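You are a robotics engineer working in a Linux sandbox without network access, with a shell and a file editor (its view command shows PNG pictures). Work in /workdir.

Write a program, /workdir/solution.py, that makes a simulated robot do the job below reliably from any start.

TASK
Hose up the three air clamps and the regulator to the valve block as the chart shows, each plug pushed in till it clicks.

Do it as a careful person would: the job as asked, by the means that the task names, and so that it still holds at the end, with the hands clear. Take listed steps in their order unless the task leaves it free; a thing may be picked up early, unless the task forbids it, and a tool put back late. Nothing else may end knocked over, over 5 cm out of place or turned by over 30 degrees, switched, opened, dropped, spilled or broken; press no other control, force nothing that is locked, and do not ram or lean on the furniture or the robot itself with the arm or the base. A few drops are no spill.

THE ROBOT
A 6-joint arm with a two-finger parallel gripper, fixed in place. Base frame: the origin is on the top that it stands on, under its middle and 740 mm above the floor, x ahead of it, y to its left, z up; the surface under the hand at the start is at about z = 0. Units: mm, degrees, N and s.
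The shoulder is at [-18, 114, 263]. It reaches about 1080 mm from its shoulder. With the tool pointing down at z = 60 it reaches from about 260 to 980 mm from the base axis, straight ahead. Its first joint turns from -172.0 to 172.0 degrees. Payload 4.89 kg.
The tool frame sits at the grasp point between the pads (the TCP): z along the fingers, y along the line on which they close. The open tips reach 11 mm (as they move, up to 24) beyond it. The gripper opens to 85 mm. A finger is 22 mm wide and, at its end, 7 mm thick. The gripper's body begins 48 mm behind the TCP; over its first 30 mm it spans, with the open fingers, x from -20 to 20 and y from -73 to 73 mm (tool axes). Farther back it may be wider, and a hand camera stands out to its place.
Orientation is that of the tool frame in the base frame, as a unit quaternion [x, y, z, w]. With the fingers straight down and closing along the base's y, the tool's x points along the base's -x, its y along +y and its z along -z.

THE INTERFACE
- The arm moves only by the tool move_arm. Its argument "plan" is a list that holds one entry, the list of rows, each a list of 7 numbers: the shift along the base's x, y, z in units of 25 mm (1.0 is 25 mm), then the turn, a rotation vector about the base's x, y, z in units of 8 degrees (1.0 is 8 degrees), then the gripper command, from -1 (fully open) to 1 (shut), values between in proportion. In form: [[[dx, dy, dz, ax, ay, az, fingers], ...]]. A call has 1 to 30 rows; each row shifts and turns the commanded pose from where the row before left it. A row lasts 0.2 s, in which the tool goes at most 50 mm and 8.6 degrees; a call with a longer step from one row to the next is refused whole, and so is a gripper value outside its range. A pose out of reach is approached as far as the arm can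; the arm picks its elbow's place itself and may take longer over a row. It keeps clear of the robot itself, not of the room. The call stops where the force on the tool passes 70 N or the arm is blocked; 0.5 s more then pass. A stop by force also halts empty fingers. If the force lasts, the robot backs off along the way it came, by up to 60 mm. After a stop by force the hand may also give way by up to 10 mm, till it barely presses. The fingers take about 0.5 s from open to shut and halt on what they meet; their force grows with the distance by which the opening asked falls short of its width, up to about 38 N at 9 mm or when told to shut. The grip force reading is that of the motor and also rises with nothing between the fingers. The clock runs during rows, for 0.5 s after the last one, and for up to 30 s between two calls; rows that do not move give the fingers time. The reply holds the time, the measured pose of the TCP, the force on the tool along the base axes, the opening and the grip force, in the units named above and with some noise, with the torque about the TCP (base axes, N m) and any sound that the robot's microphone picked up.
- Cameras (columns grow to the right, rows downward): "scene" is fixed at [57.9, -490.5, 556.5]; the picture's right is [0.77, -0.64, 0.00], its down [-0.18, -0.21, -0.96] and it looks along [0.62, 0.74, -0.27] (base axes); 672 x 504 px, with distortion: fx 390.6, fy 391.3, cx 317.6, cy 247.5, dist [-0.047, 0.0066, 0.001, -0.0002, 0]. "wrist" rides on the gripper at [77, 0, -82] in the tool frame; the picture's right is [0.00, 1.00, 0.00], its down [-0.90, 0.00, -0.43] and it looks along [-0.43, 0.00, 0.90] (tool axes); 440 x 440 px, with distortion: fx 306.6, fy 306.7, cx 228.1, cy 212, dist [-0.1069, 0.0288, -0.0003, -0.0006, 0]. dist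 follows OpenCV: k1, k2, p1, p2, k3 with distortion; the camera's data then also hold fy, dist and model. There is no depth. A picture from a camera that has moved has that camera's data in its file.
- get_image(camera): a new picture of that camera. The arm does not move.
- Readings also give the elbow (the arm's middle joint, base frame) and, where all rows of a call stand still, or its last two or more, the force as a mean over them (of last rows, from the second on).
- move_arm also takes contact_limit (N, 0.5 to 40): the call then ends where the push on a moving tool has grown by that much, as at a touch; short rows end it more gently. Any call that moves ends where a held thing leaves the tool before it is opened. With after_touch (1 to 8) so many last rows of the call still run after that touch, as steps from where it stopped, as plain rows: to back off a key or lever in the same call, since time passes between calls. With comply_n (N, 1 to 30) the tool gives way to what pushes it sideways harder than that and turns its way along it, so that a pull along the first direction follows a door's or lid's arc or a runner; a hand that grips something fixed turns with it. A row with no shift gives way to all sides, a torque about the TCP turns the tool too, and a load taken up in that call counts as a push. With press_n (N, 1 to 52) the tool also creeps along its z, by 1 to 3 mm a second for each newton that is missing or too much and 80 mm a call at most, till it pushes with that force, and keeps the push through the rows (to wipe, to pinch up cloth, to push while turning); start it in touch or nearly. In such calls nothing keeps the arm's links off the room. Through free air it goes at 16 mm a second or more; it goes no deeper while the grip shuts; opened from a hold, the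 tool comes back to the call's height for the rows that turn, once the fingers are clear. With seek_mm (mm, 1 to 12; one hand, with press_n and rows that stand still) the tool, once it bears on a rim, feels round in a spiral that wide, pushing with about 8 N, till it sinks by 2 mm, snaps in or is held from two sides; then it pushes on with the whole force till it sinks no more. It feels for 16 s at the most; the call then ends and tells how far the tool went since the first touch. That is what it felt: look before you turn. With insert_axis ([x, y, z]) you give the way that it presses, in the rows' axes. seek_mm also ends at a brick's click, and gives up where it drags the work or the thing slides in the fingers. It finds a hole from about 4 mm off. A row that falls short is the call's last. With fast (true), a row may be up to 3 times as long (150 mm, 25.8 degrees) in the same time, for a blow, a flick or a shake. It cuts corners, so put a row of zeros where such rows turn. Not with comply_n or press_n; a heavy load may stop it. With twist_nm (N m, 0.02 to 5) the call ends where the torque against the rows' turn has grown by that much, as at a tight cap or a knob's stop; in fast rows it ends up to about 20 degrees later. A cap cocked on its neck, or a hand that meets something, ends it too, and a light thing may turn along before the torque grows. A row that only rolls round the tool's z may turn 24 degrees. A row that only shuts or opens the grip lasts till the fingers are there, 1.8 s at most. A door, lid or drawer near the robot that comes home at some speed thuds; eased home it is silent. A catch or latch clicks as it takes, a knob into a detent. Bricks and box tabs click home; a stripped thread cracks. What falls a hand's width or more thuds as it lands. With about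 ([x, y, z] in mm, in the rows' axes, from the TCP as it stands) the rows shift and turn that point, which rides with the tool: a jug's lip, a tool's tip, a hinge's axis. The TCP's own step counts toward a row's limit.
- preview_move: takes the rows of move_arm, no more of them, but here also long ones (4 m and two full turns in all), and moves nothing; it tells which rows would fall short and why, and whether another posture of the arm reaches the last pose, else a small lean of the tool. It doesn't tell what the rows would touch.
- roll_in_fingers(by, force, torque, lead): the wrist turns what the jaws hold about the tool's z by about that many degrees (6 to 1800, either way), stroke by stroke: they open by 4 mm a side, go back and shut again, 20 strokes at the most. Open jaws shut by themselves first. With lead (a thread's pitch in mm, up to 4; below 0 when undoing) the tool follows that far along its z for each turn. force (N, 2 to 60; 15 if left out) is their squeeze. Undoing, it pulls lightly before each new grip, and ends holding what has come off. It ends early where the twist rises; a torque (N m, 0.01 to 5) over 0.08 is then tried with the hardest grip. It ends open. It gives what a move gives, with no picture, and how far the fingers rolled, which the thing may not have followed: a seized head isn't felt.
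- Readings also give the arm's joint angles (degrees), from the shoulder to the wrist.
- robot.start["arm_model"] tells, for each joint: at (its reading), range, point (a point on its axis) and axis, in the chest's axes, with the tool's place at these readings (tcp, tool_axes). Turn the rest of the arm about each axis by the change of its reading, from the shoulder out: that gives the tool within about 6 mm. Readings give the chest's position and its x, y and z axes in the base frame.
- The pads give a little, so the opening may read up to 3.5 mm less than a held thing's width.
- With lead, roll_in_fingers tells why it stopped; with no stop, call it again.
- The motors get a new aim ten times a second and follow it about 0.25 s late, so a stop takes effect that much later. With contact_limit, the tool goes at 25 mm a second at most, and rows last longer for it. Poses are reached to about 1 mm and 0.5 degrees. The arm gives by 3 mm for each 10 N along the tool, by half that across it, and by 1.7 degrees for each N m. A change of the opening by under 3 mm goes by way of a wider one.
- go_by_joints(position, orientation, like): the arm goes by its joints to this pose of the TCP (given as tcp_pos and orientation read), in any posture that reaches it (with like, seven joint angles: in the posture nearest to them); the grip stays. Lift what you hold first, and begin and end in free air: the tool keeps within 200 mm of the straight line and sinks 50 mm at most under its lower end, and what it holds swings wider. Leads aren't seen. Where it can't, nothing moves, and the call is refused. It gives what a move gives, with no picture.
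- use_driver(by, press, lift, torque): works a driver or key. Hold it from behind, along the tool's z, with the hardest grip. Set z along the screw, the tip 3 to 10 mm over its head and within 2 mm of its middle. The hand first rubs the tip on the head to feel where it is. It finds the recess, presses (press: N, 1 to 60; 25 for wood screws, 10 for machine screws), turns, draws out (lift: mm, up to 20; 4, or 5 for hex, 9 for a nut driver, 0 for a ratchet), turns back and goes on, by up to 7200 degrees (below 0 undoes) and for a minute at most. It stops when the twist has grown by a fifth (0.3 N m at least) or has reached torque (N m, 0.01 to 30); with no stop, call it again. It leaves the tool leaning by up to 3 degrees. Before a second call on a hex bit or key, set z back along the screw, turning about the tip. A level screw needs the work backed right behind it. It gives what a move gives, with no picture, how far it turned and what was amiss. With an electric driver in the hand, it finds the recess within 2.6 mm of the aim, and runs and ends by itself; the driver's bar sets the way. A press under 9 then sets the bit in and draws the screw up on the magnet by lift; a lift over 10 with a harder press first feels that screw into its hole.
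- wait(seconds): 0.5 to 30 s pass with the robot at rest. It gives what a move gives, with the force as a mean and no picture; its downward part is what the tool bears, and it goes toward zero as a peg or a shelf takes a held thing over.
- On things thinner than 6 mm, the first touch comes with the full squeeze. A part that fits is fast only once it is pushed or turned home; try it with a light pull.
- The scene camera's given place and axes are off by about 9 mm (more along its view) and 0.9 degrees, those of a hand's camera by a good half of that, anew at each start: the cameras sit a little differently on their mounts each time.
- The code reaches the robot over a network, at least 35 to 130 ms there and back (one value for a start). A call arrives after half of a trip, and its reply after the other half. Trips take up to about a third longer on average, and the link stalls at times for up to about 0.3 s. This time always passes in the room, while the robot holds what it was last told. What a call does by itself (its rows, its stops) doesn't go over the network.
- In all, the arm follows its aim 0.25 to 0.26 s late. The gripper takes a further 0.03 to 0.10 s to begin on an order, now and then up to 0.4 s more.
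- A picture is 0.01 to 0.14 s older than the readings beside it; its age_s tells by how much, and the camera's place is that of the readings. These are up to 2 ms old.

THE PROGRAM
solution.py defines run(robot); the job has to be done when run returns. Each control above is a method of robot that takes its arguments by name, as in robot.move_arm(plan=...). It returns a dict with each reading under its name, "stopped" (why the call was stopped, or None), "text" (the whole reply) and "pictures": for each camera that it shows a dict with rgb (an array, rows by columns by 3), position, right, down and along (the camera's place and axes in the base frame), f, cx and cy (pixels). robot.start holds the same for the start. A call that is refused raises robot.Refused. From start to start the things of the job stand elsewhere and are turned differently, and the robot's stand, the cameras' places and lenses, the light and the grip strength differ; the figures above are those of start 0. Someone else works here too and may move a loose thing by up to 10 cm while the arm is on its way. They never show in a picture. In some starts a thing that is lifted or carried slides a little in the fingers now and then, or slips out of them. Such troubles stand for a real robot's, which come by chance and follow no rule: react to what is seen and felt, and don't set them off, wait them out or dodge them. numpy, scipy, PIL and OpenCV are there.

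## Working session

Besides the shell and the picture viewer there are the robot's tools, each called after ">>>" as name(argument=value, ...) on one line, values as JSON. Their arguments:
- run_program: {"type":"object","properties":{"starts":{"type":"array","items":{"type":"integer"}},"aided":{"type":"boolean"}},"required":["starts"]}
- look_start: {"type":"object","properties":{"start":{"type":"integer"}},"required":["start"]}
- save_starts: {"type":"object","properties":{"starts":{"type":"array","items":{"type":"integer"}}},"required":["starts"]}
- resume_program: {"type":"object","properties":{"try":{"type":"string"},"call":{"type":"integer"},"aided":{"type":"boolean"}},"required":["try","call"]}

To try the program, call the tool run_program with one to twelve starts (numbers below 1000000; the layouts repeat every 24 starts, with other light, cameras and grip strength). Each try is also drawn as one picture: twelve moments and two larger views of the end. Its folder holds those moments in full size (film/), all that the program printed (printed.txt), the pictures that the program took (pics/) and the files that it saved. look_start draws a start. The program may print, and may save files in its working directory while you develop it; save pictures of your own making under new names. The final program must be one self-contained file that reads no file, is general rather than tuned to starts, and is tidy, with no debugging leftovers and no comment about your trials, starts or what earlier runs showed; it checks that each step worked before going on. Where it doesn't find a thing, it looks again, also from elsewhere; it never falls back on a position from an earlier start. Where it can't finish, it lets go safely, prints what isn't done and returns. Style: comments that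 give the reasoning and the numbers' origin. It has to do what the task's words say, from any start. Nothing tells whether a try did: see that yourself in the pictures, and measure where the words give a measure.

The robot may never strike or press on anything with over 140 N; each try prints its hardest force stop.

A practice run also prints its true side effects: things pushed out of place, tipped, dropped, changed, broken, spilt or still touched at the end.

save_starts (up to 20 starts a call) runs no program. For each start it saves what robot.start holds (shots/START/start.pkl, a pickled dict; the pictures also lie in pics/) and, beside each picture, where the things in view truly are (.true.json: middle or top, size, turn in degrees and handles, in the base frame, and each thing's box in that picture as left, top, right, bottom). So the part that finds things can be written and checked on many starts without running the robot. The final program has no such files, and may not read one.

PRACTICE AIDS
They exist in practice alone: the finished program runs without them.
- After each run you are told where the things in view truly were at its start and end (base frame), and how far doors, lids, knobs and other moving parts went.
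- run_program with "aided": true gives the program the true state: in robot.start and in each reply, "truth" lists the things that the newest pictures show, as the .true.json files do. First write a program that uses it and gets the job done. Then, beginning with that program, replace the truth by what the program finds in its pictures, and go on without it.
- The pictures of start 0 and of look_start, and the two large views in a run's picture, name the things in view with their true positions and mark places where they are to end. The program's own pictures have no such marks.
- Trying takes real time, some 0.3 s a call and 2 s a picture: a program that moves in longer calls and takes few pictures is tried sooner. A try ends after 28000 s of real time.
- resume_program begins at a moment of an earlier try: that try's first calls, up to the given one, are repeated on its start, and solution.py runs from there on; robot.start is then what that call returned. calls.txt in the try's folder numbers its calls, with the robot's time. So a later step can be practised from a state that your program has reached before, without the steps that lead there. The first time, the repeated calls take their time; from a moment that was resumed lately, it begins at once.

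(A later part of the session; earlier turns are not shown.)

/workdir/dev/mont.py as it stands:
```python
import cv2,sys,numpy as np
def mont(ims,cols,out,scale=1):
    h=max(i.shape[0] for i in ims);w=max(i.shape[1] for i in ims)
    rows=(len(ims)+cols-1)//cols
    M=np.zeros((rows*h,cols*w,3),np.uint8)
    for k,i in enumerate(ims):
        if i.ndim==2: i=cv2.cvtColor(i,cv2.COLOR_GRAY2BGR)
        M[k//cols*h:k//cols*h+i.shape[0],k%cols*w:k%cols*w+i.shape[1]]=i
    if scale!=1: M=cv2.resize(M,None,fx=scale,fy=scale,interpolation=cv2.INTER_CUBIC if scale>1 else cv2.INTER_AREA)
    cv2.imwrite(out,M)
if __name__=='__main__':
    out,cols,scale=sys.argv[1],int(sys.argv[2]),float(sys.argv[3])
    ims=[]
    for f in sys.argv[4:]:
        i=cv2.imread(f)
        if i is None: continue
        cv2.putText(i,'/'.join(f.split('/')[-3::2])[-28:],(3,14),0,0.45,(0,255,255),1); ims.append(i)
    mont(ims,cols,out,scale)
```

```bash
cd /workdir; cat > dev/p_base.py <<'E'
import numpy as np
import cv2
from scipy import ndimage
from scipy.optimize import least_squares
from scipy.spatial import cKDTree
from scipy.spatial.transform import Rotation

UP = np.array([0.0, 0.0, 1.0])
COLOURS = ("red", "blue", "yellow")


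class GiveUp(Exception):
    """The job cannot be carried on."""


def heading(degrees):
    return np.array([np.cos(np.radians(degrees)), np.sin(np.radians(degrees)), 0.0])


def wrap(degrees):
    return (degrees + 180.0) % 360.0 - 180.0


def bearing(vector):
    return np.degrees(np.arctan2(vector[1], vector[0]))


def hand(yaw, lean):
    """Tool orientation whose fingers point `lean` degrees from straight down towards `yaw`.

    The fingers close level and across that heading; the camera is on the leading side.
    """
    ahead, s, c = heading(yaw), np.sin(np.radians(lean)), np.cos(np.radians(lean))
    x, z = ahead * c + UP * s, ahead * s - UP * c
    return Rotation.from_matrix(np.c_[x, np.cross(z, x), z])


class View:
    """A picture with its lens and its place. `mount` corrects the camera's seat on the hand:
    a shift (mm) and a rotation vector (degrees) in the camera's own axes."""

    def __init__(self, picture, mount=(0, 0, 0, 0, 0, 0)):
        self.rgb = np.asarray(picture["rgb"])
        self.K = np.array([[picture["f"], 0, picture["cx"]],
                           [0, picture.get("fy", picture["f"]), picture["cy"]], [0, 0, 1.0]])
        self.dist = np.array(picture.get("dist", np.zeros(5)), float)
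        self.told_at = np.array(picture["position"], float)
        self.told_axes = Rotation.from_matrix(np.c_[picture["right"], picture["down"], picture["along"]]).as_matrix()
        self.seat(mount)

    def seat(self, mount):
        self.at = self.told_at + self.told_axes @ np.array(mount[:3], float)
        self.axes = self.told_axes @ Rotation.from_rotvec(np.array(mount[3:], float), degrees=True).as_matrix()

    def project(self, points):
        """Pixels of points; those behind or far beside the lens land outside the picture."""
        c = (np.asarray(points, float) - self.at) @ self.axes
        depth = np.maximum(c[..., 2], 1e-3)
        x, y = np.clip(c[..., 0] / depth, -2, 2), np.clip(c[..., 1] / depth, -2, 2)
        k1, k2, p1, p2, k3 = self.dist
        r2 = x * x + y * y
        gain = 1 + r2 * (k1 + r2 * (k2 + r2 * k3))
        u = x * gain + 2 * p1 * x * y + p2 * (r2 + 2 * x * x)
        v = y * gain + p1 * (r2 + 2 * y * y) + 2 * p2 * x * y
        pixels = np.stack([u * self.K[0, 0] + self.K[0, 2], v * self.K[1, 1] + self.K[1, 2]], -1)
        return np.where(c[..., 2:] > 1, pixels, -1000.0)

    def straighten(self, pixels):
        """Pixels as points on the plane one unit ahead of an ideal lens."""
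        return cv2.undistortPoints(np.asarray(pixels, float).reshape(-1, 1, 2), self.K, self.dist)[:, 0]

    def on_plane(self, pixels, origin, normal=UP):
        flat = self.straighten(pixels)
        rays = np.c_[flat, np.ones(len(flat))] @ self.axes.T
        reach = (np.asarray(origin) - self.at) @ normal / (rays @ normal)
        return self.at + rays * np.where(reach > 0, reach, 1e6)[:, None]

    def sees(self, points, margin=0):
        pixels = self.project(points)
        return np.all((pixels >= margin) & (pixels <= np.array(self.rgb.shape[1::-1]) - 1 - margin), -1)

    def sample(self, image, points):
        """Values of an image of this view at a 2-D array of points; 0 outside it."""
        return cv2.remap(image, self.project(points).astype(np.float32), None, cv2.INTER_LINEAR)


def tints(rgb):
    """How strongly each pixel shows each hose colour: about 1 on a plug, 0 on anything grey.

    The strength is the saturation, which hardly depends on the light (0.6 on all three plastics).
    Hue limits lie halfway to the nearest other paint, the orange clamp and the green frames.
    """
    r, g, b = np.moveaxis(rgb.astype(np.float32), -1, 0)
    bright = np.maximum(np.maximum(r, g), b) + 12
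    warm = (g - b) / np.maximum(r - b, 1)
    cool = (g - r) / np.maximum(b - r, 1)
    strength = {"red": (r - np.maximum(g, b)) * (warm < 0.25) * (warm > -0.4),
                "yellow": (np.minimum(r, g) - b) * (warm > 0.52) * (warm < 1.2),
                "blue": (b - r) * (cool > 0.05) * (cool < 0.7)}
    return {colour: np.clip(s / bright / 0.55, 0, 1.2) * (bright > 45) for colour, s in strength.items()}


def rough_hose_area(views):
    """Middle of the hoses on the bench and the direction in which they are spread, or None.

    Yellow is used since nothing else on the bench has it. Its lines on the chart are told apart
    by their white ground.
    """
    cells = []
    for view in views:
        bright = view.rgb.max(2)
        ground = cv2.medianBlur(view.rgb.min(2), 15)
        rows, cols = np.nonzero((tints(view.rgb)["yellow"] > 0.55) & (ground < 0.72 * bright))
        if len(rows):
            points = view.on_plane(np.c_[cols, rows], 5 * UP)[:, :2]
            cells += list(np.round(points[np.linalg.norm(points, axis=1) < 1100] / 10))
    if len(cells) < 20:
        return None
    cells = np.unique(cells, axis=0) * 10
    # Keep the densest patch of the size that three hoses lying abreast can have.
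    tree = cKDTree(cells)
    middle = cells[np.argmax(tree.query_ball_point(cells, 250, return_length=True))]
    for _ in range(3):
        patch = cells[tree.query_ball_point(middle, 350)]
        middle = patch.mean(0)
    spread = np.linalg.svd(patch - middle, full_matrices=False)[2][0]
    return np.r_[middle, 0], bearing(spread if spread @ middle > 0 else -spread)
E
cat > dev/t1.py <<'E'
import sys,pickle,json; sys.path.insert(0,'dev')
from p_base import *
np.set_printoptions(precision=1,suppress=True,linewidth=200)
for s in [s for s in range(24) if s!=4]+[28]:
    d=pickle.load(open(f'shots/{s}/start.pkl','rb'))
    t=json.load(open(f'shots/{s}/pics/000_scene.true.json'))['things']
    Y=np.array([x['centre'] for x in t if x['name']=='yellow air hose']); Rr=np.array([x['centre'] for x in t if x['name']=='red air hose'])
    print(s,rough_hose_area([View(d['pictures']['scene'])]),rough_hose_area([View(p) for p in d['pictures'].values()]),Y[-1],round(bearing(Y[-1]-Rr[0])))
E
python3 dev/t1.py
```

```text
0 (array([406.9, 692.3,   0. ]), np.float64(71.28696321265635)) (array([404.5, 678.5,   0. ]), np.float64(70.66655837552342)) [404. 667.   4.] 94
1 (array([ 592.8, -245.9,    0. ]), np.float64(32.88059350494688)) (array([ 600.5, -249.4,    0. ]), np.float64(13.733773853759319)) [ 635. -332.    6.] 9
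2 (array([ 685.6, -278.2,    0. ]), np.float64(4.254305321450519)) (array([ 679.7, -279. ,    0. ]), np.float64(4.326243113317637)) [ 654. -357.    4.] 3
3 (array([444.8, 680.2,   0. ]), np.float64(63.751749510494214)) (array([436.8, 658.1,   0. ]), np.float64(67.12742423723799)) [453. 672.   8.] 82
5 (array([406. , 544.4,   0. ]), np.float64(122.92746281367263)) (array([407.3, 577.9,   0. ]), np.float64(98.26556168768992)) [417. 632.   4.] 85
6 (array([ 692.6, -292.2,    0. ]), np.float64(-1.8176128925182755)) (array([ 708.7, -303.1,    0. ]), np.float64(-5.252212195449986)) [ 654. -344.    6.] -6
7 (array([404.4, 618.7,   0. ]), np.float64(81.77611543064408)) (array([401. , 600.1,   0. ]), np.float64(81.17612658082994)) [408. 594.   4.] 102
8 (array([401.4, 509.8,   0. ]), np.float64(108.2357033438265)) (array([420.2, 476.6,   0. ]), np.float64(103.07614107706357)) [461. 553.   4.] 90
9 (array([305.1, 521.5,   0. ]), np.float64(98.27107532244565)) (array([311.3, 575.1,   0. ]), np.float64(93.21069322961662)) [366. 598.   4.] 85
10 (array([ 631.4, -220. ,    0. ]), np.float64(3.2486333658011604)) (array([ 657.5, -215. ,    0. ]), np.float64(-0.4398922927048581)) [ 602. -250.    6.] 10
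11 (array([ 620.9, -207.8,    0. ]), np.float64(12.00237056471444)) (array([ 623.6, -201.2,    0. ]), np.float64(7.466650786839903)) [ 646. -268.    4.] 5
12 (array([366.5, 612.2,   0. ]), np.float64(77.51354843751251)) (array([357.2, 598.5,   0. ]), np.float64(79.51742206519954)) [360. 690.  13.] 91
13 (array([ 683.3, -285.7,    0. ]), np.float64(3.1741289270223216)) (array([ 798.5, -287.4,    0. ]), np.float64(-12.425578108341481)) [ 664. -361.    4.] -10
14 (array([420.4, 548.9,   0. ]), np.float64(99.04197445648282)) (array([414.2, 570.6,   0. ]), np.float64(100.27938201198931)) [408. 692.  11.] 95
15 (array([421. , 663.8,   0. ]), np.float64(87.48513122768487)) (array([414., 638.,   0.]), np.float64(85.08367360196434)) [410. 703.  16.] 99
16 (array([294.1, 627.3,   0. ]), np.float64(90.23079764477542)) (array([318. , 535.2,   0. ]), np.float64(101.45297764472262)) [380. 667.   8.] 90
17 (array([ 650.7, -187.2,    0. ]), np.float64(1.2492544794730944)) (array([ 653.7, -188.4,    0. ]), np.float64(-1.775141123991397)) [ 752. -259.   19.] 0
18 (array([ 693.6, -240. ,    0. ]), np.float64(2.7301258910596538)) (array([ 688.7, -239.4,    0. ]), np.float64(-1.472899515723743)) [ 656. -262.    4.] 5
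19 (array([ 810.4, -250.1,    0. ]), np.float64(-21.309103886387838)) (array([ 805.1, -251.1,    0. ]), np.float64(-23.93448387238066)) [ 689. -332.    4.] -5
20 (array([ 687.3, -275.8,    0. ]), np.float64(9.736574400043446)) (array([ 713.9, -270.3,    0. ]), np.float64(7.555586705565249)) [ 673. -344.    6.] -2
21 (array([ 671.8, -319.3,    0. ]), np.float64(5.895059643850642)) (array([ 671.5, -312.7,    0. ]), np.float64(1.8701153476329797)) [ 647. -341.    4.] -7
22 (array([ 616.5, -210.5,    0. ]), np.float64(3.6913528134089275)) (array([ 629. , -223.6,    0. ]), np.float64(-0.6902809757329927)) [ 578. -291.    9.] 2
23 (array([280.8, 608.6,   0. ]), np.float64(69.98942720995171)) (array([283.5, 601. ,   0. ]), np.float64(71.826968517171)) [298. 631.   7.] 104
28 (array([342.1, 502.2,   0. ]), np.float64(100.91184416684912)) (array([369.1, 497.7,   0. ]), np.float64(77.62502777313465)) [420. 689.   6.] 104
```

```bash
cd /workdir; cat > dev/p_arm.py <<'E'
from p_base import *  #DEV


class Arm:
    """Moves in absolute poses. Rows are relative to the commanded pose, so that is kept here."""

    def __init__(self, robot):
        self.robot = robot
        self.reply = robot.start
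        self.aim = self.pose()
        self.grip = 1 - 2 * min(self.reply["opening"], 85) / 85
        self.mount = np.zeros(6)
        self.sounds = []

    def pose(self):
        return np.array(self.reply["tcp_pos"], float), Rotation.from_quat(self.reply["orientation"])

    def force(self):
        return np.array(self.reply.get("mean force", self.reply["ft_force"]), float)

    def send(self, rows, **options):
        """Run rows of (shift in mm, turn in degrees). Returns False if the call was stopped."""
        for first in range(0, len(rows), 30):
            part = rows[first:first + 30]
            plan = [[*map(float, np.r_[np.divide(d, 25), np.divide(w, 8)]), float(self.grip)] for d, w in part]
            self.reply = self.robot.move_arm(plan=[plan], **options)
            if self.reply.get("heard"):
                self.sounds.append(str(self.reply["heard"]))
            if self.reply["stopped"]:
                self.aim = self.pose()
                return False
            for d, w in part:
                self.aim = self.aim[0] + d, Rotation.from_rotvec(w, degrees=True) * self.aim[1]
        return True

    def rows_to(self, poses, step):
        rows, (p0, r0) = [], self.aim
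        for p, r in poses:
            d, w = np.asarray(p) - p0, (r * r0.inv()).as_rotvec(degrees=True)
            count = int(np.ceil(max(np.linalg.norm(d) / step, np.linalg.norm(w) / min(8, step / 3), 1)))
            rows += [(d / count, w / count)] * count
            p0, r0 = np.asarray(p), r
        return rows

    def go(self, *poses, step=45, opening=None, rest=0, **options):
        """Straight lines through the poses, `step` mm a row; `rest` still rows let the arm settle."""
        if opening is not None:
            self.grip = 1 - 2 * opening / 85
        return self.send(self.rows_to(poses, step) + [(np.zeros(3), np.zeros(3))] * rest, **options)

    def shift(self, by, **options):
        return self.go((self.aim[0] + by, self.aim[1]), **options)

    def fingers(self, opening, rows=3):
        self.go(opening=opening, rest=rows)

    def look(self, camera="wrist"):
        picture = self.robot.get_image(camera=camera)["pictures"][camera]
        return View(picture, self.mount) if camera == "wrist" else View(picture)


# The camera's seat in the tool frame and its lean towards the fingers, from the robot's data sheet.
CAMERA_AT = np.array([77.0, 0.0, -82.0])
CAMERA_LEAN = 25.5


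def camera_pose(eye, yaw, lean=CAMERA_LEAN):
    """Tool pose that puts the hand camera at `eye`; with the default lean it looks straight down."""
    turn = hand(yaw, lean)
    return np.asarray(eye) - turn.apply(CAMERA_AT), turn
E
cat > dev/p_rail.py <<'E'
from p_arm import *  #DEV

# The ports from left to right, with their ring colour and their place along the rail (mm from P),
# as triangulated with the hand camera. All lie in one upright face.
PORTS = [("REGULATOR OUT", "red", -187), ("GREEN CLOSE", "blue", -105), ("GREEN OPEN", "yellow", -69),
         ("P", "red", 0), ("1A", "blue", 36), ("1B", "yellow", 72), ("2A", "blue", 108),
         ("2B", "yellow", 144), ("3A", "blue", 180), ("3B", "yellow", 216),
         ("ORANGE CLOSE", "blue", 285), ("ORANGE OPEN", "yellow", 321),
         ("WHITE CLOSE", "blue", 385), ("WHITE OPEN", "yellow", 421)]
PORT_NAME, PORT_COLOUR, PORT_U = (np.array(column) for column in zip(*PORTS))
PORT_HEIGHT = 50.0
RING_RADIUS = 12.0


class Rail:
    """Frame of the rail: u along the ports, n into them, z up; origin on the bench under port P."""

    def __init__(self, x, y, z, yaw):
        self.values = np.array([x, y, z, yaw], float)
        self.origin, self.yaw = self.values[:3], yaw
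        self.u, self.n = heading(yaw - 90), heading(yaw)

    def at(self, u, n, z):
        u, n, z = (np.asarray(v, float)[..., None] for v in (u, n, z))
        return self.origin + u * self.u + n * self.n + z * UP

    def local(self, points):
        return (np.asarray(points) - self.origin) @ np.c_[self.u, self.n, UP]

    def port(self, index):
        return self.at(PORT_U[index], 0, PORT_HEIGHT)


def match_rail(view):
    """The rail's rough frame from one high view, by laying the port pattern over colour spots."""
    spots = {}
    for colour, tint in tints(view.rgb).items():
        solid = (tint > 0.5) & (view.rgb.max(2) > 70)
        _, _, stats, middles = cv2.connectedComponentsWithStats(solid.astype(np.uint8))
        small = (stats[:, cv2.CC_STAT_AREA] > 12) & (stats[:, 2:4].max(1) < 32)
        spots[colour] = view.on_plane(middles[small], PORT_HEIGHT * UP) if small.any() else np.zeros((0, 3))

    def matches(rail, within):
        found = []
        for index, colour in enumerate(PORT_COLOUR):
            gaps = np.linalg.norm(spots[colour] - rail.port(index), axis=1)
            if len(gaps) and gaps.min() < within:
                found.append((index, spots[colour][gaps.argmin()]))
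        return found

    best, best_count = None, 6
    for blue in spots["blue"]:
        for yellow in spots["yellow"]:
            if abs(np.linalg.norm(yellow - blue) - 36) > 5:
                continue
            yaw = bearing(yellow - blue) + 90
            for u in PORT_U[PORT_COLOUR == "blue"]:
                rail = Rail(*(blue - u * heading(yaw - 90))[:2], 0, yaw)
                for within in (12, 10, 7):
                    found = matches(rail, within)
                    if len(found) < 3:
                        break
                    us, points = PORT_U[[i for i, _ in found]], np.array([p for _, p in found])
                    way = bearing((us - us.mean()) @ points)
                    rail = Rail(*(points.mean(0) - us.mean() * heading(way))[:2], 0, way + 90)
                if len(found) > best_count:
                    best, best_count = rail, len(found)
    return best


def find_rings(view, rail, slack):
    """Pixels of the middles of the whole port rings in view, by port index."""
    us, zs = np.arange(-220, 460, 0.5), np.arange(10, 90, 0.5)
    face = rail.at(us[None, :], 0, zs[:, None])
    outside = ~view.sees(face, 2)
    found = {}
    for colour, tint in tints(view.rgb).items():
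        labels, _ = ndimage.label(ndimage.binary_fill_holes(view.sample(tint, face) > 0.5))
        for label, box in enumerate(ndimage.find_objects(labels), 1):
            rows, cols = np.nonzero(labels[box] == label)
            if len(rows) < 500 or ndimage.binary_dilation(labels == label)[outside].any():
                continue
            u, z = us[cols + box[1].start], zs[rows + box[0].start]
            # An even disc spreads by half its radius in every direction.
            radii = 2 * np.sqrt(np.linalg.eigvalsh(np.cov(u, z)))
            index = np.argmin(abs(PORT_U - u.mean()) + 1000 * (PORT_COLOUR != colour))
            if np.all(abs(radii / RING_RADIUS - 1) < slack) and abs(PORT_U[index] - u.mean()) < 18:
                found[index] = view.project(rail.at(u.mean(), 0, z.mean()))
    return found


def fit_rail_and_mount(views, rail):
    """The rail's frame and the camera's true seat together, from the rings seen in several views."""
    mount = np.zeros(6)
    for slack in (0.3, 0.1):
        rings = [find_rings(view, rail, slack) for view in views]
        if sum(len(found) > 1 for found in rings) < 4:
            return None

        def misses(x):
            errors = [x[4:] / [8, 8, 8, 1, 1, 1] * 0.3]  # the seat is told to about 5 mm and half a degree
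            for view, found in zip(views, rings):
                view.seat(x[4:])
                if found:
                    errors.append((view.project(Rail(*x[:4]).port(list(found))) - list(found.values())).ravel())
            return np.concatenate(errors)

        fit = least_squares(misses, np.r_[rail.values, mount], loss="soft_l1", f_scale=0.5)
        rail, mount, error = Rail(*fit.x[:4]), fit.x[4:], np.median(abs(misses(fit.x)))
    return (rail, mount, error) if error < 0.8 else None
E
cat > solution.py <<'E'
import sys; sys.path.insert(0,'/workdir/dev')
from p_rail import *
import pickle
def run(robot):
    arm=Arm(robot); log={}
    middle,spread=rough_hose_area([View(p) for p in robot.start['pictures'].values()])
    p,r=arm.pose()
    eye=middle-130*heading(spread)+480*UP
    tp,tr=camera_pose(eye,spread+90)
    high=max(p[2]+40,tp[2])
    arm.go((np.r_[p[:2],high],r),(np.r_[tp[:2],high],r),(tp,tr),opening=85,rest=1)
    v=arm.look(); rail=match_rail(v); print(rail.values)
    views=[]
    for u,n,z,yaw,lean in [(-130,-110,85,0,50),(-20,-120,85,-35,55),(110,-170,150,0,30),(230,-120,85,35,55),(330,-110,85,0,60),(250,-120,110,-30,40)]:
        arm.go((rail.at(u,n,z),hand(rail.yaw+yaw,lean)),rest=1); views.append(arm.look())
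        if arm.reply['stopped']: print(arm.reply['text'])
    log['cal']=views; log['rough']=rail
    rail,arm.mount,err=fit_rail_and_mount(views,rail); print(rail.values.round(2),arm.mount.round(2),err)
    log['rail']=rail;log['mount']=arm.mount
    log['survey']=[]
    for u in (380,120,-140):
        arm.go(camera_pose(rail.at(u,-230,400),rail.yaw),rest=1); log['survey'].append(arm.look())
        if arm.reply['stopped']: print(arm.reply['text'])
    arm.go(camera_pose(rail.at(110,-220,480),rail.yaw,85),rest=1); log['chart']=arm.look()
    print(arm.reply['text'])
    for q in [(rail.at(500,-150,25),hand(rail.yaw,45)),(rail.at(421,-50,68),hand(rail.yaw,45)),(rail.at(-187,-30,68),hand(rail.yaw,45))]:
        d,w=q[0]-arm.aim[0],(q[1]*arm.aim[1].inv()).as_rotvec(degrees=True)
        print(robot.preview_move(plan=[[[*map(float,d/25),*map(float,w/8),-1]]]))
    pickle.dump(log,open('log.pkl','wb'))
E
```

```text
(no output)
```

>>> run_program(starts=[0,1,3,17,22,28])

```text
start 0: the program ran to its end; ended at 27 s after 25 calls; force stops 0; side effects: none; picture: runs/011_start0/film.png
truly, at the start (base frame, mm): red air hose middle [437.0, 128.0, 4.0]; red hose plug middle [318.0, 179.0, 8.0], turned 56.0 degrees; red hose plug middle [344.0, 218.0, 8.0], turned 56.0 degrees; blue air hose middle [408.0, 267.0, 4.0]; blue hose plug middle [279.0, 277.0, 8.0], turned 75.0 degrees; blue hose plug middle [292.0, 323.0, 8.0], turned 75.0 degrees; yellow air hose middle [425.0, 596.0, 17.0]; yellow hose plug middle [382.0, 477.0, 10.0], turned -16.0 degrees; yellow hose plug middle [357.0, 493.0, 10.0], turned -39.0 degrees; blue air hose middle [402.0, 470.0, 4.0]; blue hose plug middle [286.0, 528.0, 8.0], turned 54.0 degrees; blue hose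 plug middle [314.0, 563.0, 8.0], turned 54.0 degrees; yellow air hose middle [404.0, 667.0, 4.0]; yellow hose plug middle [286.0, 619.0, 8.0], turned 101.0 degrees; yellow hose plug middle [274.0, 664.0, 8.0], turned 101.0 degrees; blue air hose middle [468.0, 678.0, 10.0]
truly, at the end (base frame, mm): red air hose middle [437.0, 128.0, 4.0]; red hose plug middle [318.0, 179.0, 8.0], turned 56.0 degrees; red hose plug middle [344.0, 218.0, 8.0], turned 56.0 degrees; blue air hose middle [408.0, 267.0, 4.0]; blue hose plug middle [279.0, 277.0, 8.0], turned 75.0 degrees; blue hose plug middle [292.0, 323.0, 8.0], turned 75.0 degrees; yellow air hose middle [425.0, 596.0, 17.0]; yellow hose plug middle [382.0, 477.0, 10.0], turned -16.0 degrees; yellow hose plug middle [357.0, 493.0, 10.0], turned -39.0 degrees; blue air hose middle [402.0, 470.0, 4.0]; blue hose plug middle [286.0, 528.0, 8.0], turned 54.0 degrees; blue hose plug middle [314.0, 563.0, 8.0], turned 54.0 degrees; yellow air hose middle [404.0, 667.0, 4.0]; yellow hose plug middle [286.0, 619.0, 8.0], turned 101.0 degrees; yellow hose plug middle [274.0, 664.0, 8.0], turned 101.0 degrees; blue air hose middle [468.0, 678.0, 10.0]
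_force: 0.2
joint angles: [52.3, 84.6, 0.0, 3.8, 37.1, 75.1, 12.1]
elbow: [312.0, 336.9, 305.3]
out of reach, approached as far as the arm can: row 6 (row 6: joint 3 at its end (1 is at the shoulder); short by 9.0 mm and 3.0 degrees)
joints allow a turn about the tool's z of: [160.0, -180.0]
the upper arm leant on something, up to 29 N
chest position: [-0.2, 0.1, 262.9]
chest axes: [[1.0, 0.0, 0.0], [0.0, 1.0, 0.0001], [0.0, -0.0001, 1.0]]
stops so far: 1
stopped in row 7: the arm was blocked (upper arm on something outside); the commanded pose is now the measured one
clock: 12.4
tcp_pos: [330.1, 672.0, 93.6]
orientation: [-0.252, 0.861, -0.126, -0.424]
ft_force: [0.7, 0.6, 0.3]
wrist_torque: [-0.01, 0.02, -0.02]
opening: 85.1
grasp_force: 0.0
joint angles: [52.3, 84.6, 0.0, 3.1, 36.8, 74.8, 12.4]
elbow: [312.0, 336.9, 305.3]
out of reach, approached as far as the arm can: row 1 (row 1: joint 3 at its end (1 is at the shoulder); short by 17.0 mm and 5.0 degrees)
joints allow a turn about the tool's z of: [160.0, -180.0]
the upper arm leant on something, up to 71 N
chest position: [-0.2, 0.1, 262.9]
chest axes: [[1.0, 0.0, 0.0], [0.0, 1.0, 0.0], [0.0, 0.0, 1.0]]
hardest press of base, trunk or arm so far: 67 N
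stops so far: 2
stopped in row 2: the arm was blocked (upper arm on something outside); the commanded pose is now the measured one
[211.19 441.95  -1.13 180.01] [-3.47  1.21 10.18 -0.07  0.03  0.22] 0.07029585772973017
clock: 26.5
tcp_pos: [306.9, 509.2, 336.1]
orientation: [0.088, 0.707, -0.012, -0.702]
ft_force: [0.6, 1.0, 0.5]
wrist_torque: [0.0, 0.01, 0.02]
opening: 85.1
grasp_force: 0.1
joint angles: [33.5, 44.9, 0.0, 63.6, 19.6, 50.4, 8.8]
elbow: [304.5, 172.2, 565.3]
joints allow a turn about the tool's z of: [160.0, -180.0]
chest position: [-0.2, 0.1, 262.9]
chest axes: [[1.0, 0.0001, 0.0], [-0.0001, 1.0, 0.0], [0.0, 0.0, 1.0]]
hardest press of base, trunk or arm so far: 67 N
stops so far: 2
{'stopped': None, 'text': 'would fall short: row 1 (row 1: joint 3 at its end (1 is at the shoulder); short by 124.0 mm and 9.0 degrees; no clear posture reaches the last pose from here)', 'would fall short': 'row 1 (row 1: joint 3 at its end (1 is at the shoulder); short by 124.0 mm and 9.0 degrees; no clear posture reaches the last pose from here)', 'pictures': {}}
{'stopped': None, 'text': 'every row is in reach', 'every row is in reach': '', 'pictures': {}}
{'stopped': None, 'text': 'every row is in reach', 'every row is in reach': '', 'pictures': {}}

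start 1: the program ran to its end; ended at 29 s after 25 calls; force stops 0; side effects: none; picture: runs/011_start1/film.png
truly, at the start (base frame, mm): red air hose middle [264.0, -391.0, 4.0]; red hose plug middle [226.0, -267.0, 8.0], turned 6.0 degrees; red hose plug middle [273.0, -262.0, 8.0], turned 6.0 degrees; blue air hose middle [408.0, -378.0, 6.0]; blue hose plug middle [340.0, -271.0, 8.0], turned 22.0 degrees; blue hose plug middle [363.0, -260.0, 8.0], turned 31.0 degrees; yellow air hose middle [450.0, -351.0, 6.0]; yellow hose plug middle [448.0, -223.0, 8.0], turned -9.0 degrees; yellow hose plug middle [491.0, -229.0, 8.0], turned -9.0 degrees; blue air hose middle [573.0, -294.0, 4.0]; blue hose plug middle [544.0, -168.0, 8.0], turned 2.0 degrees; blue hose plug middle [591.0, -166.0, 8.0], turned 2.0 degrees; yellow air hose middle [635.0, -332.0, 6.0]; yellow hose plug middle [634.0, -201.0, 8.0], turned -8.0 degrees; yellow hose plug middle [659.0, -210.0, 8.0], turned 2.0 degrees; blue air hose middle [702.0, -300.0, 6.0]
truly, at the end (base frame, mm): red air hose middle [264.0, -391.0, 4.0]; red hose plug middle [226.0, -267.0, 8.0], turned 6.0 degrees; red hose plug middle [273.0, -262.0, 8.0], turned 6.0 degrees; blue air hose middle [408.0, -378.0, 6.0]; blue hose plug middle [340.0, -271.0, 8.0], turned 22.0 degrees; blue hose plug middle [363.0, -260.0, 8.0], turned 31.0 degrees; yellow air hose middle [450.0, -351.0, 6.0]; yellow hose plug middle [448.0, -223.0, 8.0], turned -9.0 degrees; yellow hose plug middle [491.0, -229.0, 8.0], turned -9.0 degrees; blue air hose middle [573.0, -294.0, 4.0]; blue hose plug middle [544.0, -168.0, 8.0], turned 2.0 degrees; blue hose plug middle [591.0, -166.0, 8.0], turned 2.0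 degrees; yellow air hose middle [635.0, -332.0, 6.0]; yellow hose plug middle [634.0, -201.0, 8.0], turned -8.0 degrees; yellow hose plug middle [659.0, -210.0, 8.0], turned 2.0 degrees; blue air hose middle [702.0, -300.0, 6.0]
[ 437.51418769 -105.32366624    0.           89.94047422]
[ 441.57 -110.79   -0.61   90.01] [ 3.74  2.84  0.97 -0.31 -0.07 -0.06] 0.08837987180150719
clock: 29.0
tcp_pos: [541.4, -243.4, 382.7]
orientation: [0.534, 0.503, 0.48, -0.481]
ft_force: [0.3, 1.0, 0.3]
wrist_torque: [0.0, 0.01, -0.02]
opening: 85.3
grasp_force: 0.0
joint angles: [-57.0, 40.0, 0.0, 62.9, 18.3, 55.5, 4.9]
elbow: [214.1, -227.9, 589.2]
joints allow a turn about the tool's z of: [170.0, -180.0]
chest position: [-0.0, -0.0, 263.0]
chest axes: [[1.0, 0.0001, 0.0], [-0.0001, 1.0, 0.0], [0.0, 0.0, 1.0]]
{'stopped': None, 'text': 'would fall short: row 1 (row 1: joint 3 at its end (1 is at the shoulder); short by 96.0 mm and 7.0 degrees; no clear posture reaches the last pose from here; it does with the tool turned by [-1.0, -21.0, -22.0] degrees about the base axes)', 'would fall short': 'row 1 (row 1: joint 3 at its end (1 is at the shoulder); short by 96.0 mm and 7.0 degrees; no clear posture reaches the last pose from here; it does with the tool turned by [-1.0, -21.0, -22.0] degrees about the base axes)', 'pictures': {}}
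{'stopped': None, 'text': 'every row is in reach', 'every row is in reach': '', 'pictures': {}}
{'stopped': None, 'text': 'every row is in reach', 'every row is in reach': '', 'pictures': {}}

start 3: the program ran to its end; ended at 30 s after 25 calls; force stops 0; side effects: none; picture: runs/011_start3/film.png
truly, at the start (base frame, mm): red air hose middle [385.0, 217.0, 4.0]; red hose plug middle [258.0, 192.0, 8.0], turned 91.0 degrees; red hose plug middle [258.0, 239.0, 8.0], turned 91.0 degrees; blue air hose middle [393.0, 390.0, 20.0]; blue hose plug middle [289.0, 316.0, 9.0], turned 107.0 degrees; blue hose plug middle [275.0, 345.0, 8.0], turned 116.0 degrees; yellow air hose middle [400.0, 426.0, 12.0]; yellow hose plug middle [275.0, 434.0, 9.0], turned -87.0 degrees; yellow hose plug middle [279.0, 457.0, 10.0], turned -111.0 degrees; blue air hose middle [388.0, 543.0, 4.0]; blue hose plug middle [267.0, 499.0, 8.0], turned 99.0 degrees; blue hose plug middle [259.0, 545.0, 8.0], turned 99.0 degrees; yellow air hose middle [453.0, 672.0, 8.0]; yellow hose plug middle [333.0, 623.0, 8.0], turned 103.0 degrees; yellow hose plug middle [328.0, 656.0, 8.0], turned 108.0 degrees; blue air hose middle [436.0, 683.0, 7.0]
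truly, at the end (base frame, mm): red air hose middle [385.0, 217.0, 4.0]; red hose plug middle [258.0, 192.0, 8.0], turned 91.0 degrees; red hose plug middle [258.0, 239.0, 8.0], turned 91.0 degrees; blue air hose middle [393.0, 390.0, 20.0]; blue hose plug middle [289.0, 316.0, 9.0], turned 107.0 degrees; blue hose plug middle [275.0, 345.0, 8.0], turned 116.0 degrees; yellow air hose middle [400.0, 426.0, 12.0]; yellow hose plug middle [275.0, 434.0, 9.0], turned -87.0 degrees; yellow hose plug middle [279.0, 457.0, 10.0], turned -111.0 degrees; blue air hose middle [388.0, 543.0, 4.0]; blue hose plug middle [267.0, 499.0, 8.0], turned 99.0 degrees; blue hose plug middle [259.0, 545.0, 8.0], turned 99.0 degrees; yellow air hose middle [453.0, 672.0, 8.0]; yellow hose plug middle [333.0, 623.0, 8.0], turned 103.0 degrees; yellow hose plug middle [328.0, 656.0, 8.0], turned 108.0 degrees; blue air hose middle [436.0, 683.0, 7.0]
3.9, 37.0, 75.2, 11.5]
elbow: [311.5, 338.9, 300.9]
out of reach, approached as far as the arm can: row 6 (row 6: joint 3 at its end (1 is at the shoulder); short by 6.0 mm and 2.0 degrees)
joints allow a turn about the tool's z of: [160.0, -180.0]
the upper arm leant on something, up to 23 N
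chest position: [0.2, 0.1, 263.0]
chest axes: [[1.0, 0.0001, 0.0], [-0.0001, 1.0, 0.0002], [0.0, -0.0002, 1.0]]
stops so far: 1
stopped in row 7: the arm was blocked (upper arm on something outside); the commanded pose is now the measured one
clock: 14.2
tcp_pos: [329.6, 669.6, 93.3]
orientation: [-0.259, 0.858, -0.128, -0.425]
ft_force: [0.3, -0.7, -0.5]
wrist_torque: [0.02, -0.01, -0.03]
opening: 85.2
grasp_force: 0.1
joint angles: [52.3, 84.6, 0.0, 3.2, 36.6, 75.2, 11.5]
elbow: [311.5, 338.9, 300.9]
out of reach, approached as far as the arm can: row 1 (row 1: joint 3 at its end (1 is at the shoulder); short by 12.0 mm and 3.0 degrees)
joints allow a turn about the tool's z of: [160.0, -180.0]
the upper arm leant on something, up to 63 N
chest position: [0.2, -0.0, 263.0]
chest axes: [[1.0, 0.0, 0.0001], [0.0, 1.0, 0.0004], [-0.0001, -0.0004, 1.0]]
hardest press of base, trunk or arm so far: 61 N
stops so far: 2
stopped in row 1: the arm was blocked (upper arm on something outside); the commanded pose is now the measured one
[ 2.0968e+02  4.4205e+02 -4.4000e-01  1.7996e+02] [-0.46 -1.43  1.67 -0.44  0.22  0.24] 0.07696653105610096
clock: 29.4
tcp_pos: [304.8, 509.7, 335.2]
orientation: [0.088, 0.708, -0.012, -0.701]
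ft_force: [-0.6, -0.2, -0.1]
wrist_torque: [-0.01, 0.0, 0.0]
opening: 85.2
grasp_force: 0.1
joint angles: [33.6, 44.7, 0.0, 64.1, 20.1, 50.3, 8.8]
elbow: [302.9, 171.7, 565.0]
joints allow a turn about the tool's z of: [160.0, -180.0]
chest position: [0.2, 0.1, 263.0]
chest axes: [[1.0, 0.0001, 0.0], [-0.0001, 1.0, 0.0], [0.0, 0.0, 1.0]]
hardest press of base, trunk or arm so far: 75 N
stops so far: 2
{'stopped': None, 'text': 'would fall short: row 1 (row 1: joint 3 at its end (1 is at the shoulder); short by 124.0 mm and 9.0 degrees; no clear posture reaches the last pose from here)', 'would fall short': 'row 1 (row 1: joint 3 at its end (1 is at the shoulder); short by 124.0 mm and 9.0 degrees; no clear posture reaches the last pose from here)', 'pictures': {}}
{'stopped': None, 'text': 'every row is in reach', 'every row is in reach': '', 'pictures': {}}
{'stopped': None, 'text': 'every row is in reach', 'every row is in reach': '', 'pictures': {}}

start 17: the program ran to its end; ended at 30 s after 25 calls; force stops 0; side effects: none; picture: runs/011_start17/film.png
truly, at the start (base frame, mm): red air hose middle [215.0, -255.0, 4.0]; red hose plug middle [186.0, -129.0, 8.0], turned 2.0 degrees; red hose plug middle [233.0, -128.0, 8.0], turned 2.0 degrees; blue air hose middle [366.0, -330.0, 4.0]; blue hose plug middle [325.0, -208.0, 8.0], turned 8.0 degrees; blue hose plug middle [372.0, -202.0, 8.0], turned 8.0 degrees; yellow air hose middle [449.0, -282.0, 4.0]; yellow hose plug middle [441.0, -153.0, 8.0], turned -7.0 degrees; yellow hose plug middle [487.0, -158.0, 8.0], turned -7.0 degrees; blue air hose middle [576.0, -244.0, 4.0]; blue hose plug middle [554.0, -117.0, 8.0], turned 0.0 degrees; blue hose plug middle [601.0, -117.0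, 8.0], turned 0.0 degrees; yellow air hose middle [752.0, -259.0, 19.0]; yellow hose plug middle [667.0, -166.0, 9.0], turned -122.0 degrees; yellow hose plug middle [690.0, -151.0, 8.0], turned -150.0 degrees; blue air hose middle [814.0, -297.0, 19.0]
truly, at the end (base frame, mm): red air hose middle [215.0, -255.0, 4.0]; red hose plug middle [186.0, -129.0, 8.0], turned 2.0 degrees; red hose plug middle [233.0, -128.0, 8.0], turned 2.0 degrees; blue air hose middle [366.0, -330.0, 4.0]; blue hose plug middle [325.0, -208.0, 8.0], turned 8.0 degrees; blue hose plug middle [372.0, -202.0, 8.0], turned 8.0 degrees; yellow air hose middle [449.0, -282.0, 4.0]; yellow hose plug middle [441.0, -153.0, 8.0], turned -7.0 degrees; yellow hose plug middle [487.0, -158.0, 8.0], turned -7.0 degrees; blue air hose middle [576.0, -244.0, 4.0]; blue hose plug middle [554.0, -117.0, 8.0], turned 0.0 degrees; blue hose plug middle [601.0, -117.0, 8.0], turned 0.0 degrees; yellow air hose middle [752.0, -259.0, 19.0]; yellow hose plug middle [667.0, -166.0, 9.0], turned -122.0 degrees; yellow hose plug middle [690.0, -151.0, 8.0], turned -150.0 degrees; blue air hose middle [814.0, -297.0, 19.0]
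[440.45139558 -55.51356412   0.          90.01610946]
[442.06 -60.85  -1.59  90.03] [ 1.85  1.16  2.68 -0.43 -0.01  0.02] 0.0932507586086615
clock: 29.6
tcp_pos: [553.5, -205.9, 393.9]
orientation: [0.521, 0.522, 0.479, -0.476]
ft_force: [-0.2, -0.6, 0.6]
wrist_torque: [0.02, -0.02, -0.01]
opening: 85.3
grasp_force: 0.1
joint angles: [-53.8, 37.5, 0.0, 65.1, 18.8, 53.9, 3.5]
elbow: [219.6, -205.5, 598.9]
joints allow a turn about the tool's z of: [170.0, -170.0]
chest position: [-0.3, 0.1, 263.0]
chest axes: [[1.0, 0.0001, 0.0], [-0.0001, 1.0, 0.0], [0.0, 0.0, 1.0]]
{'stopped': None, 'text': 'would fall short: row 1 (row 1: joint 3 at its end (1 is at the shoulder); short by 87.0 mm and 7.0 degrees; no clear posture reaches the last pose from here; it does with the tool turned by [0.0, -21.0, -21.0] degrees about the base axes)', 'would fall short': 'row 1 (row 1: joint 3 at its end (1 is at the shoulder); short by 87.0 mm and 7.0 degrees; no clear posture reaches the last pose from here; it does with the tool turned by [0.0, -21.0, -21.0] degrees about the base axes)', 'pictures': {}}
{'stopped': None, 'text': 'every row is in reach', 'every row is in reach': '', 'pictures': {}}
{'stopped': None, 'text': 'every row is in reach', 'every row is in reach': '', 'pictures': {}}

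start 22: the program ran to its end; ended at 31 s after 25 calls; force stops 0; side effects: none; picture: runs/011_start22/film.png
truly, at the start (base frame, mm): red air hose middle [176.0, -308.0, 4.0]; red hose plug middle [200.0, -181.0, 8.0], turned -21.0 degrees; red hose plug middle [244.0, -199.0, 8.0], turned -21.0 degrees; blue air hose middle [328.0, -309.0, 4.0]; blue hose plug middle [311.0, -181.0, 8.0], turned -3.0 degrees; blue hose plug middle [358.0, -184.0, 8.0], turned -3.0 degrees; yellow air hose middle [466.0, -280.0, 4.0]; yellow hose plug middle [410.0, -164.0, 8.0], turned 15.0 degrees; yellow hose plug middle [456.0, -152.0, 8.0], turned 15.0 degrees; blue air hose middle [563.0, -259.0, 6.0]; blue hose plug middle [540.0, -130.0, 8.0], turned 0.0 degrees; blue hose plug middle [598.0, -135.0, 8.0], turned -5.0 degrees; yellow air hose middle [578.0, -291.0, 9.0]; yellow hose plug middle [643.0, -183.0, 9.0], turned -40.0 degrees; yellow hose plug middle [671.0, -202.0, 9.0], turned -38.0 degrees; blue air hose middle [833.0, -312.0, 9.0]
truly, at the end (base frame, mm): red air hose middle [176.0, -308.0, 4.0]; red hose plug middle [200.0, -181.0, 8.0], turned -21.0 degrees; red hose plug middle [244.0, -199.0, 8.0], turned -21.0 degrees; blue air hose middle [328.0, -309.0, 4.0]; blue hose plug middle [311.0, -181.0, 8.0], turned -3.0 degrees; blue hose plug middle [358.0, -184.0, 8.0], turned -3.0 degrees; yellow air hose middle [466.0, -280.0, 4.0]; yellow hose plug middle [410.0, -164.0, 8.0], turned 15.0 degrees; yellow hose plug middle [456.0, -152.0, 8.0], turned 15.0 degrees; blue air hose middle [563.0, -259.0, 6.0]; blue hose plug middle [540.0, -130.0, 8.0], turned 0.0 degrees; blue hose plug middle [598.0, -135.0, 8.0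], turned -5.0 degrees; yellow air hose middle [578.0, -291.0, 9.0]; yellow hose plug middle [643.0, -183.0, 9.0], turned -40.0 degrees; yellow hose plug middle [671.0, -202.0, 9.0], turned -38.0 degrees; blue air hose middle [833.0, -312.0, 9.0]
[442.47287785 -59.92039053   0.          89.11910204]
[442.07 -60.53  -0.82  89.95] [-4.06  0.18 -7.55 -0.28  0.62 -0.6 ] 0.08628094055743568
clock: 29.9
tcp_pos: [553.0, -205.6, 394.4]
orientation: [0.522, 0.522, 0.477, -0.476]
ft_force: [-0.4, -0.5, 0.0]
wrist_torque: [0.0, 0.01, 0.01]
opening: 85.0
grasp_force: 0.0
joint angles: [-53.9, 37.3, 0.0, 65.3, 19.0, 53.9, 3.8]
elbow: [216.8, -204.4, 601.0]
joints allow a turn about the tool's z of: [170.0, -170.0]
chest position: [0.1, 0.1, 262.9]
chest axes: [[1.0, 0.0001, 0.0], [-0.0001, 1.0, 0.0], [0.0, 0.0, 1.0]]
{'stopped': None, 'text': 'would fall short: row 1 (row 1: joint 3 at its end (1 is at the shoulder); short by 87.0 mm and 7.0 degrees; no clear posture reaches the last pose from here; it does with the tool turned by [0.0, -21.0, -21.0] degrees about the base axes)', 'would fall short': 'row 1 (row 1: joint 3 at its end (1 is at the shoulder); short by 87.0 mm and 7.0 degrees; no clear posture reaches the last pose from here; it does with the tool turned by [0.0, -21.0, -21.0] degrees about the base axes)', 'pictures': {}}
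{'stopped': None, 'text': 'every row is in reach', 'every row is in reach': '', 'pictures': {}}
{'stopped': None, 'text': 'every row is in reach', 'every row is in reach': '', 'pictures': {}}

start 28: the program crashed; ended at 3 s after 2 calls; force stops 0; side effects: none; picture: runs/011_start28/film.png
truly, at the start (base frame, mm): red air hose middle [524.0, 272.0, 6.0]; red hose plug middle [419.0, 179.0, 8.0], turned 120.0 degrees; red hose plug middle [389.0, 309.0, 8.0], turned 87.0 degrees; blue air hose middle [411.0, 306.0, 4.0]; blue hose plug middle [280.0, 292.0, 8.0], turned 86.0 degrees; blue hose plug middle [289.0, 341.0, 8.0], turned 88.0 degrees; yellow air hose middle [387.0, 435.0, 4.0]; yellow hose plug middle [258.0, 442.0, 8.0], turned 76.0 degrees; yellow hose plug middle [270.0, 487.0, 8.0], turned 76.0 degrees; blue air hose middle [408.0, 642.0, 6.0]; blue hose plug middle [313.0, 555.0, 8.0], turned 123.0 degrees; blue hose plug middle [293.0, 586.0, 8.0], turned 125.0 degrees; yellow air hose middle [420.0, 689.0, 6.0]; yellow hose plug middle [293.0, 668.0, 8.0], turned 90.0 degrees; yellow hose plug middle [294.0, 708.0, 8.0], turned 92.0 degrees; blue air hose middle [393.0, 803.0, 4.0]
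truly, at the end (base frame, mm): red air hose middle [524.0, 272.0, 6.0]; red hose plug middle [419.0, 179.0, 8.0], turned 120.0 degrees; red hose plug middle [389.0, 309.0, 8.0], turned 87.0 degrees; blue air hose middle [411.0, 306.0, 4.0]; blue hose plug middle [280.0, 292.0, 8.0], turned 86.0 degrees; blue hose plug middle [289.0, 341.0, 8.0], turned 88.0 degrees; yellow air hose middle [387.0, 435.0, 4.0]; yellow hose plug middle [258.0, 442.0, 8.0], turned 76.0 degrees; yellow hose plug middle [270.0, 487.0, 8.0], turned 76.0 degrees; blue air hose middle [408.0, 642.0, 6.0]; blue hose plug middle [313.0, 555.0, 8.0], turned 123.0 degrees; blue hose plug middle [293.0, 586.0, 8.0], turned 125.0 degrees; yellow air hose middle [420.0, 689.0, 6.0]; yellow hose plug middle [293.0, 668.0, 8.0], turned 90.0 degrees; yellow hose plug middle [294.0, 708.0, 8.0], turned 92.0 degrees; blue air hose middle [393.0, 803.0, 4.0]
Traceback (most recent call last):
  File "solution.py", line 12, in run
    v=arm.look(); rail=match_rail(v); print(rail.values)
                                            ^^^^^^^^^^^
AttributeError: 'NoneType' object has no attribute 'values'
```

```bash
cd /workdir; ls runs
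```

```text
002_start1
004_start6
005_start6
006_start6
007_start6
008_start6
009_start6
010_start6
011_start0
011_start1
011_start17
011_start22
011_start28
011_start3
```

```bash
cd /workdir; ls runs/011_start3/film; cat runs/011_start3/calls.txt | tr '\n' ';'; python3 dev/mont.py dev/m1.png 4 1 runs/011_start28/pics/002_wrist.png $(ls runs/011_start0/pics/*wrist.png | tail -n 11)
```

```text
00_0s.png
01_0s.png
02_7s.png
03_7s.png
04_14s.png
05_14s.png
06_23s.png
07_23s.png
08_29s.png
09_29s.png
10_30s.png
11_30s.png
1 4.3 s move_arm;2 4.4 s get_image;3 7.1 s move_arm;4 7.2 s get_image;5 9.0 s move_arm;6 9.0 s get_image;7 11.2 s move_arm;8 11.3 s get_image;9 13.5 s move_arm;10 13.6 s get_image;11 14.2 s move_arm;12 14.2 s get_image;13 17.3 s move_arm;14 17.4 s get_image;15 22.6 s move_arm;16 22.6 s get_image;17 24.8 s move_arm;18 24.9 s get_image;19 26.9 s move_arm;20 27.0 s get_image;21 29.4 s move_arm;22 29.4 s get_image;23 29.6 s preview_move;24 29.6 s preview_move;25 29.7 s preview_move;
```

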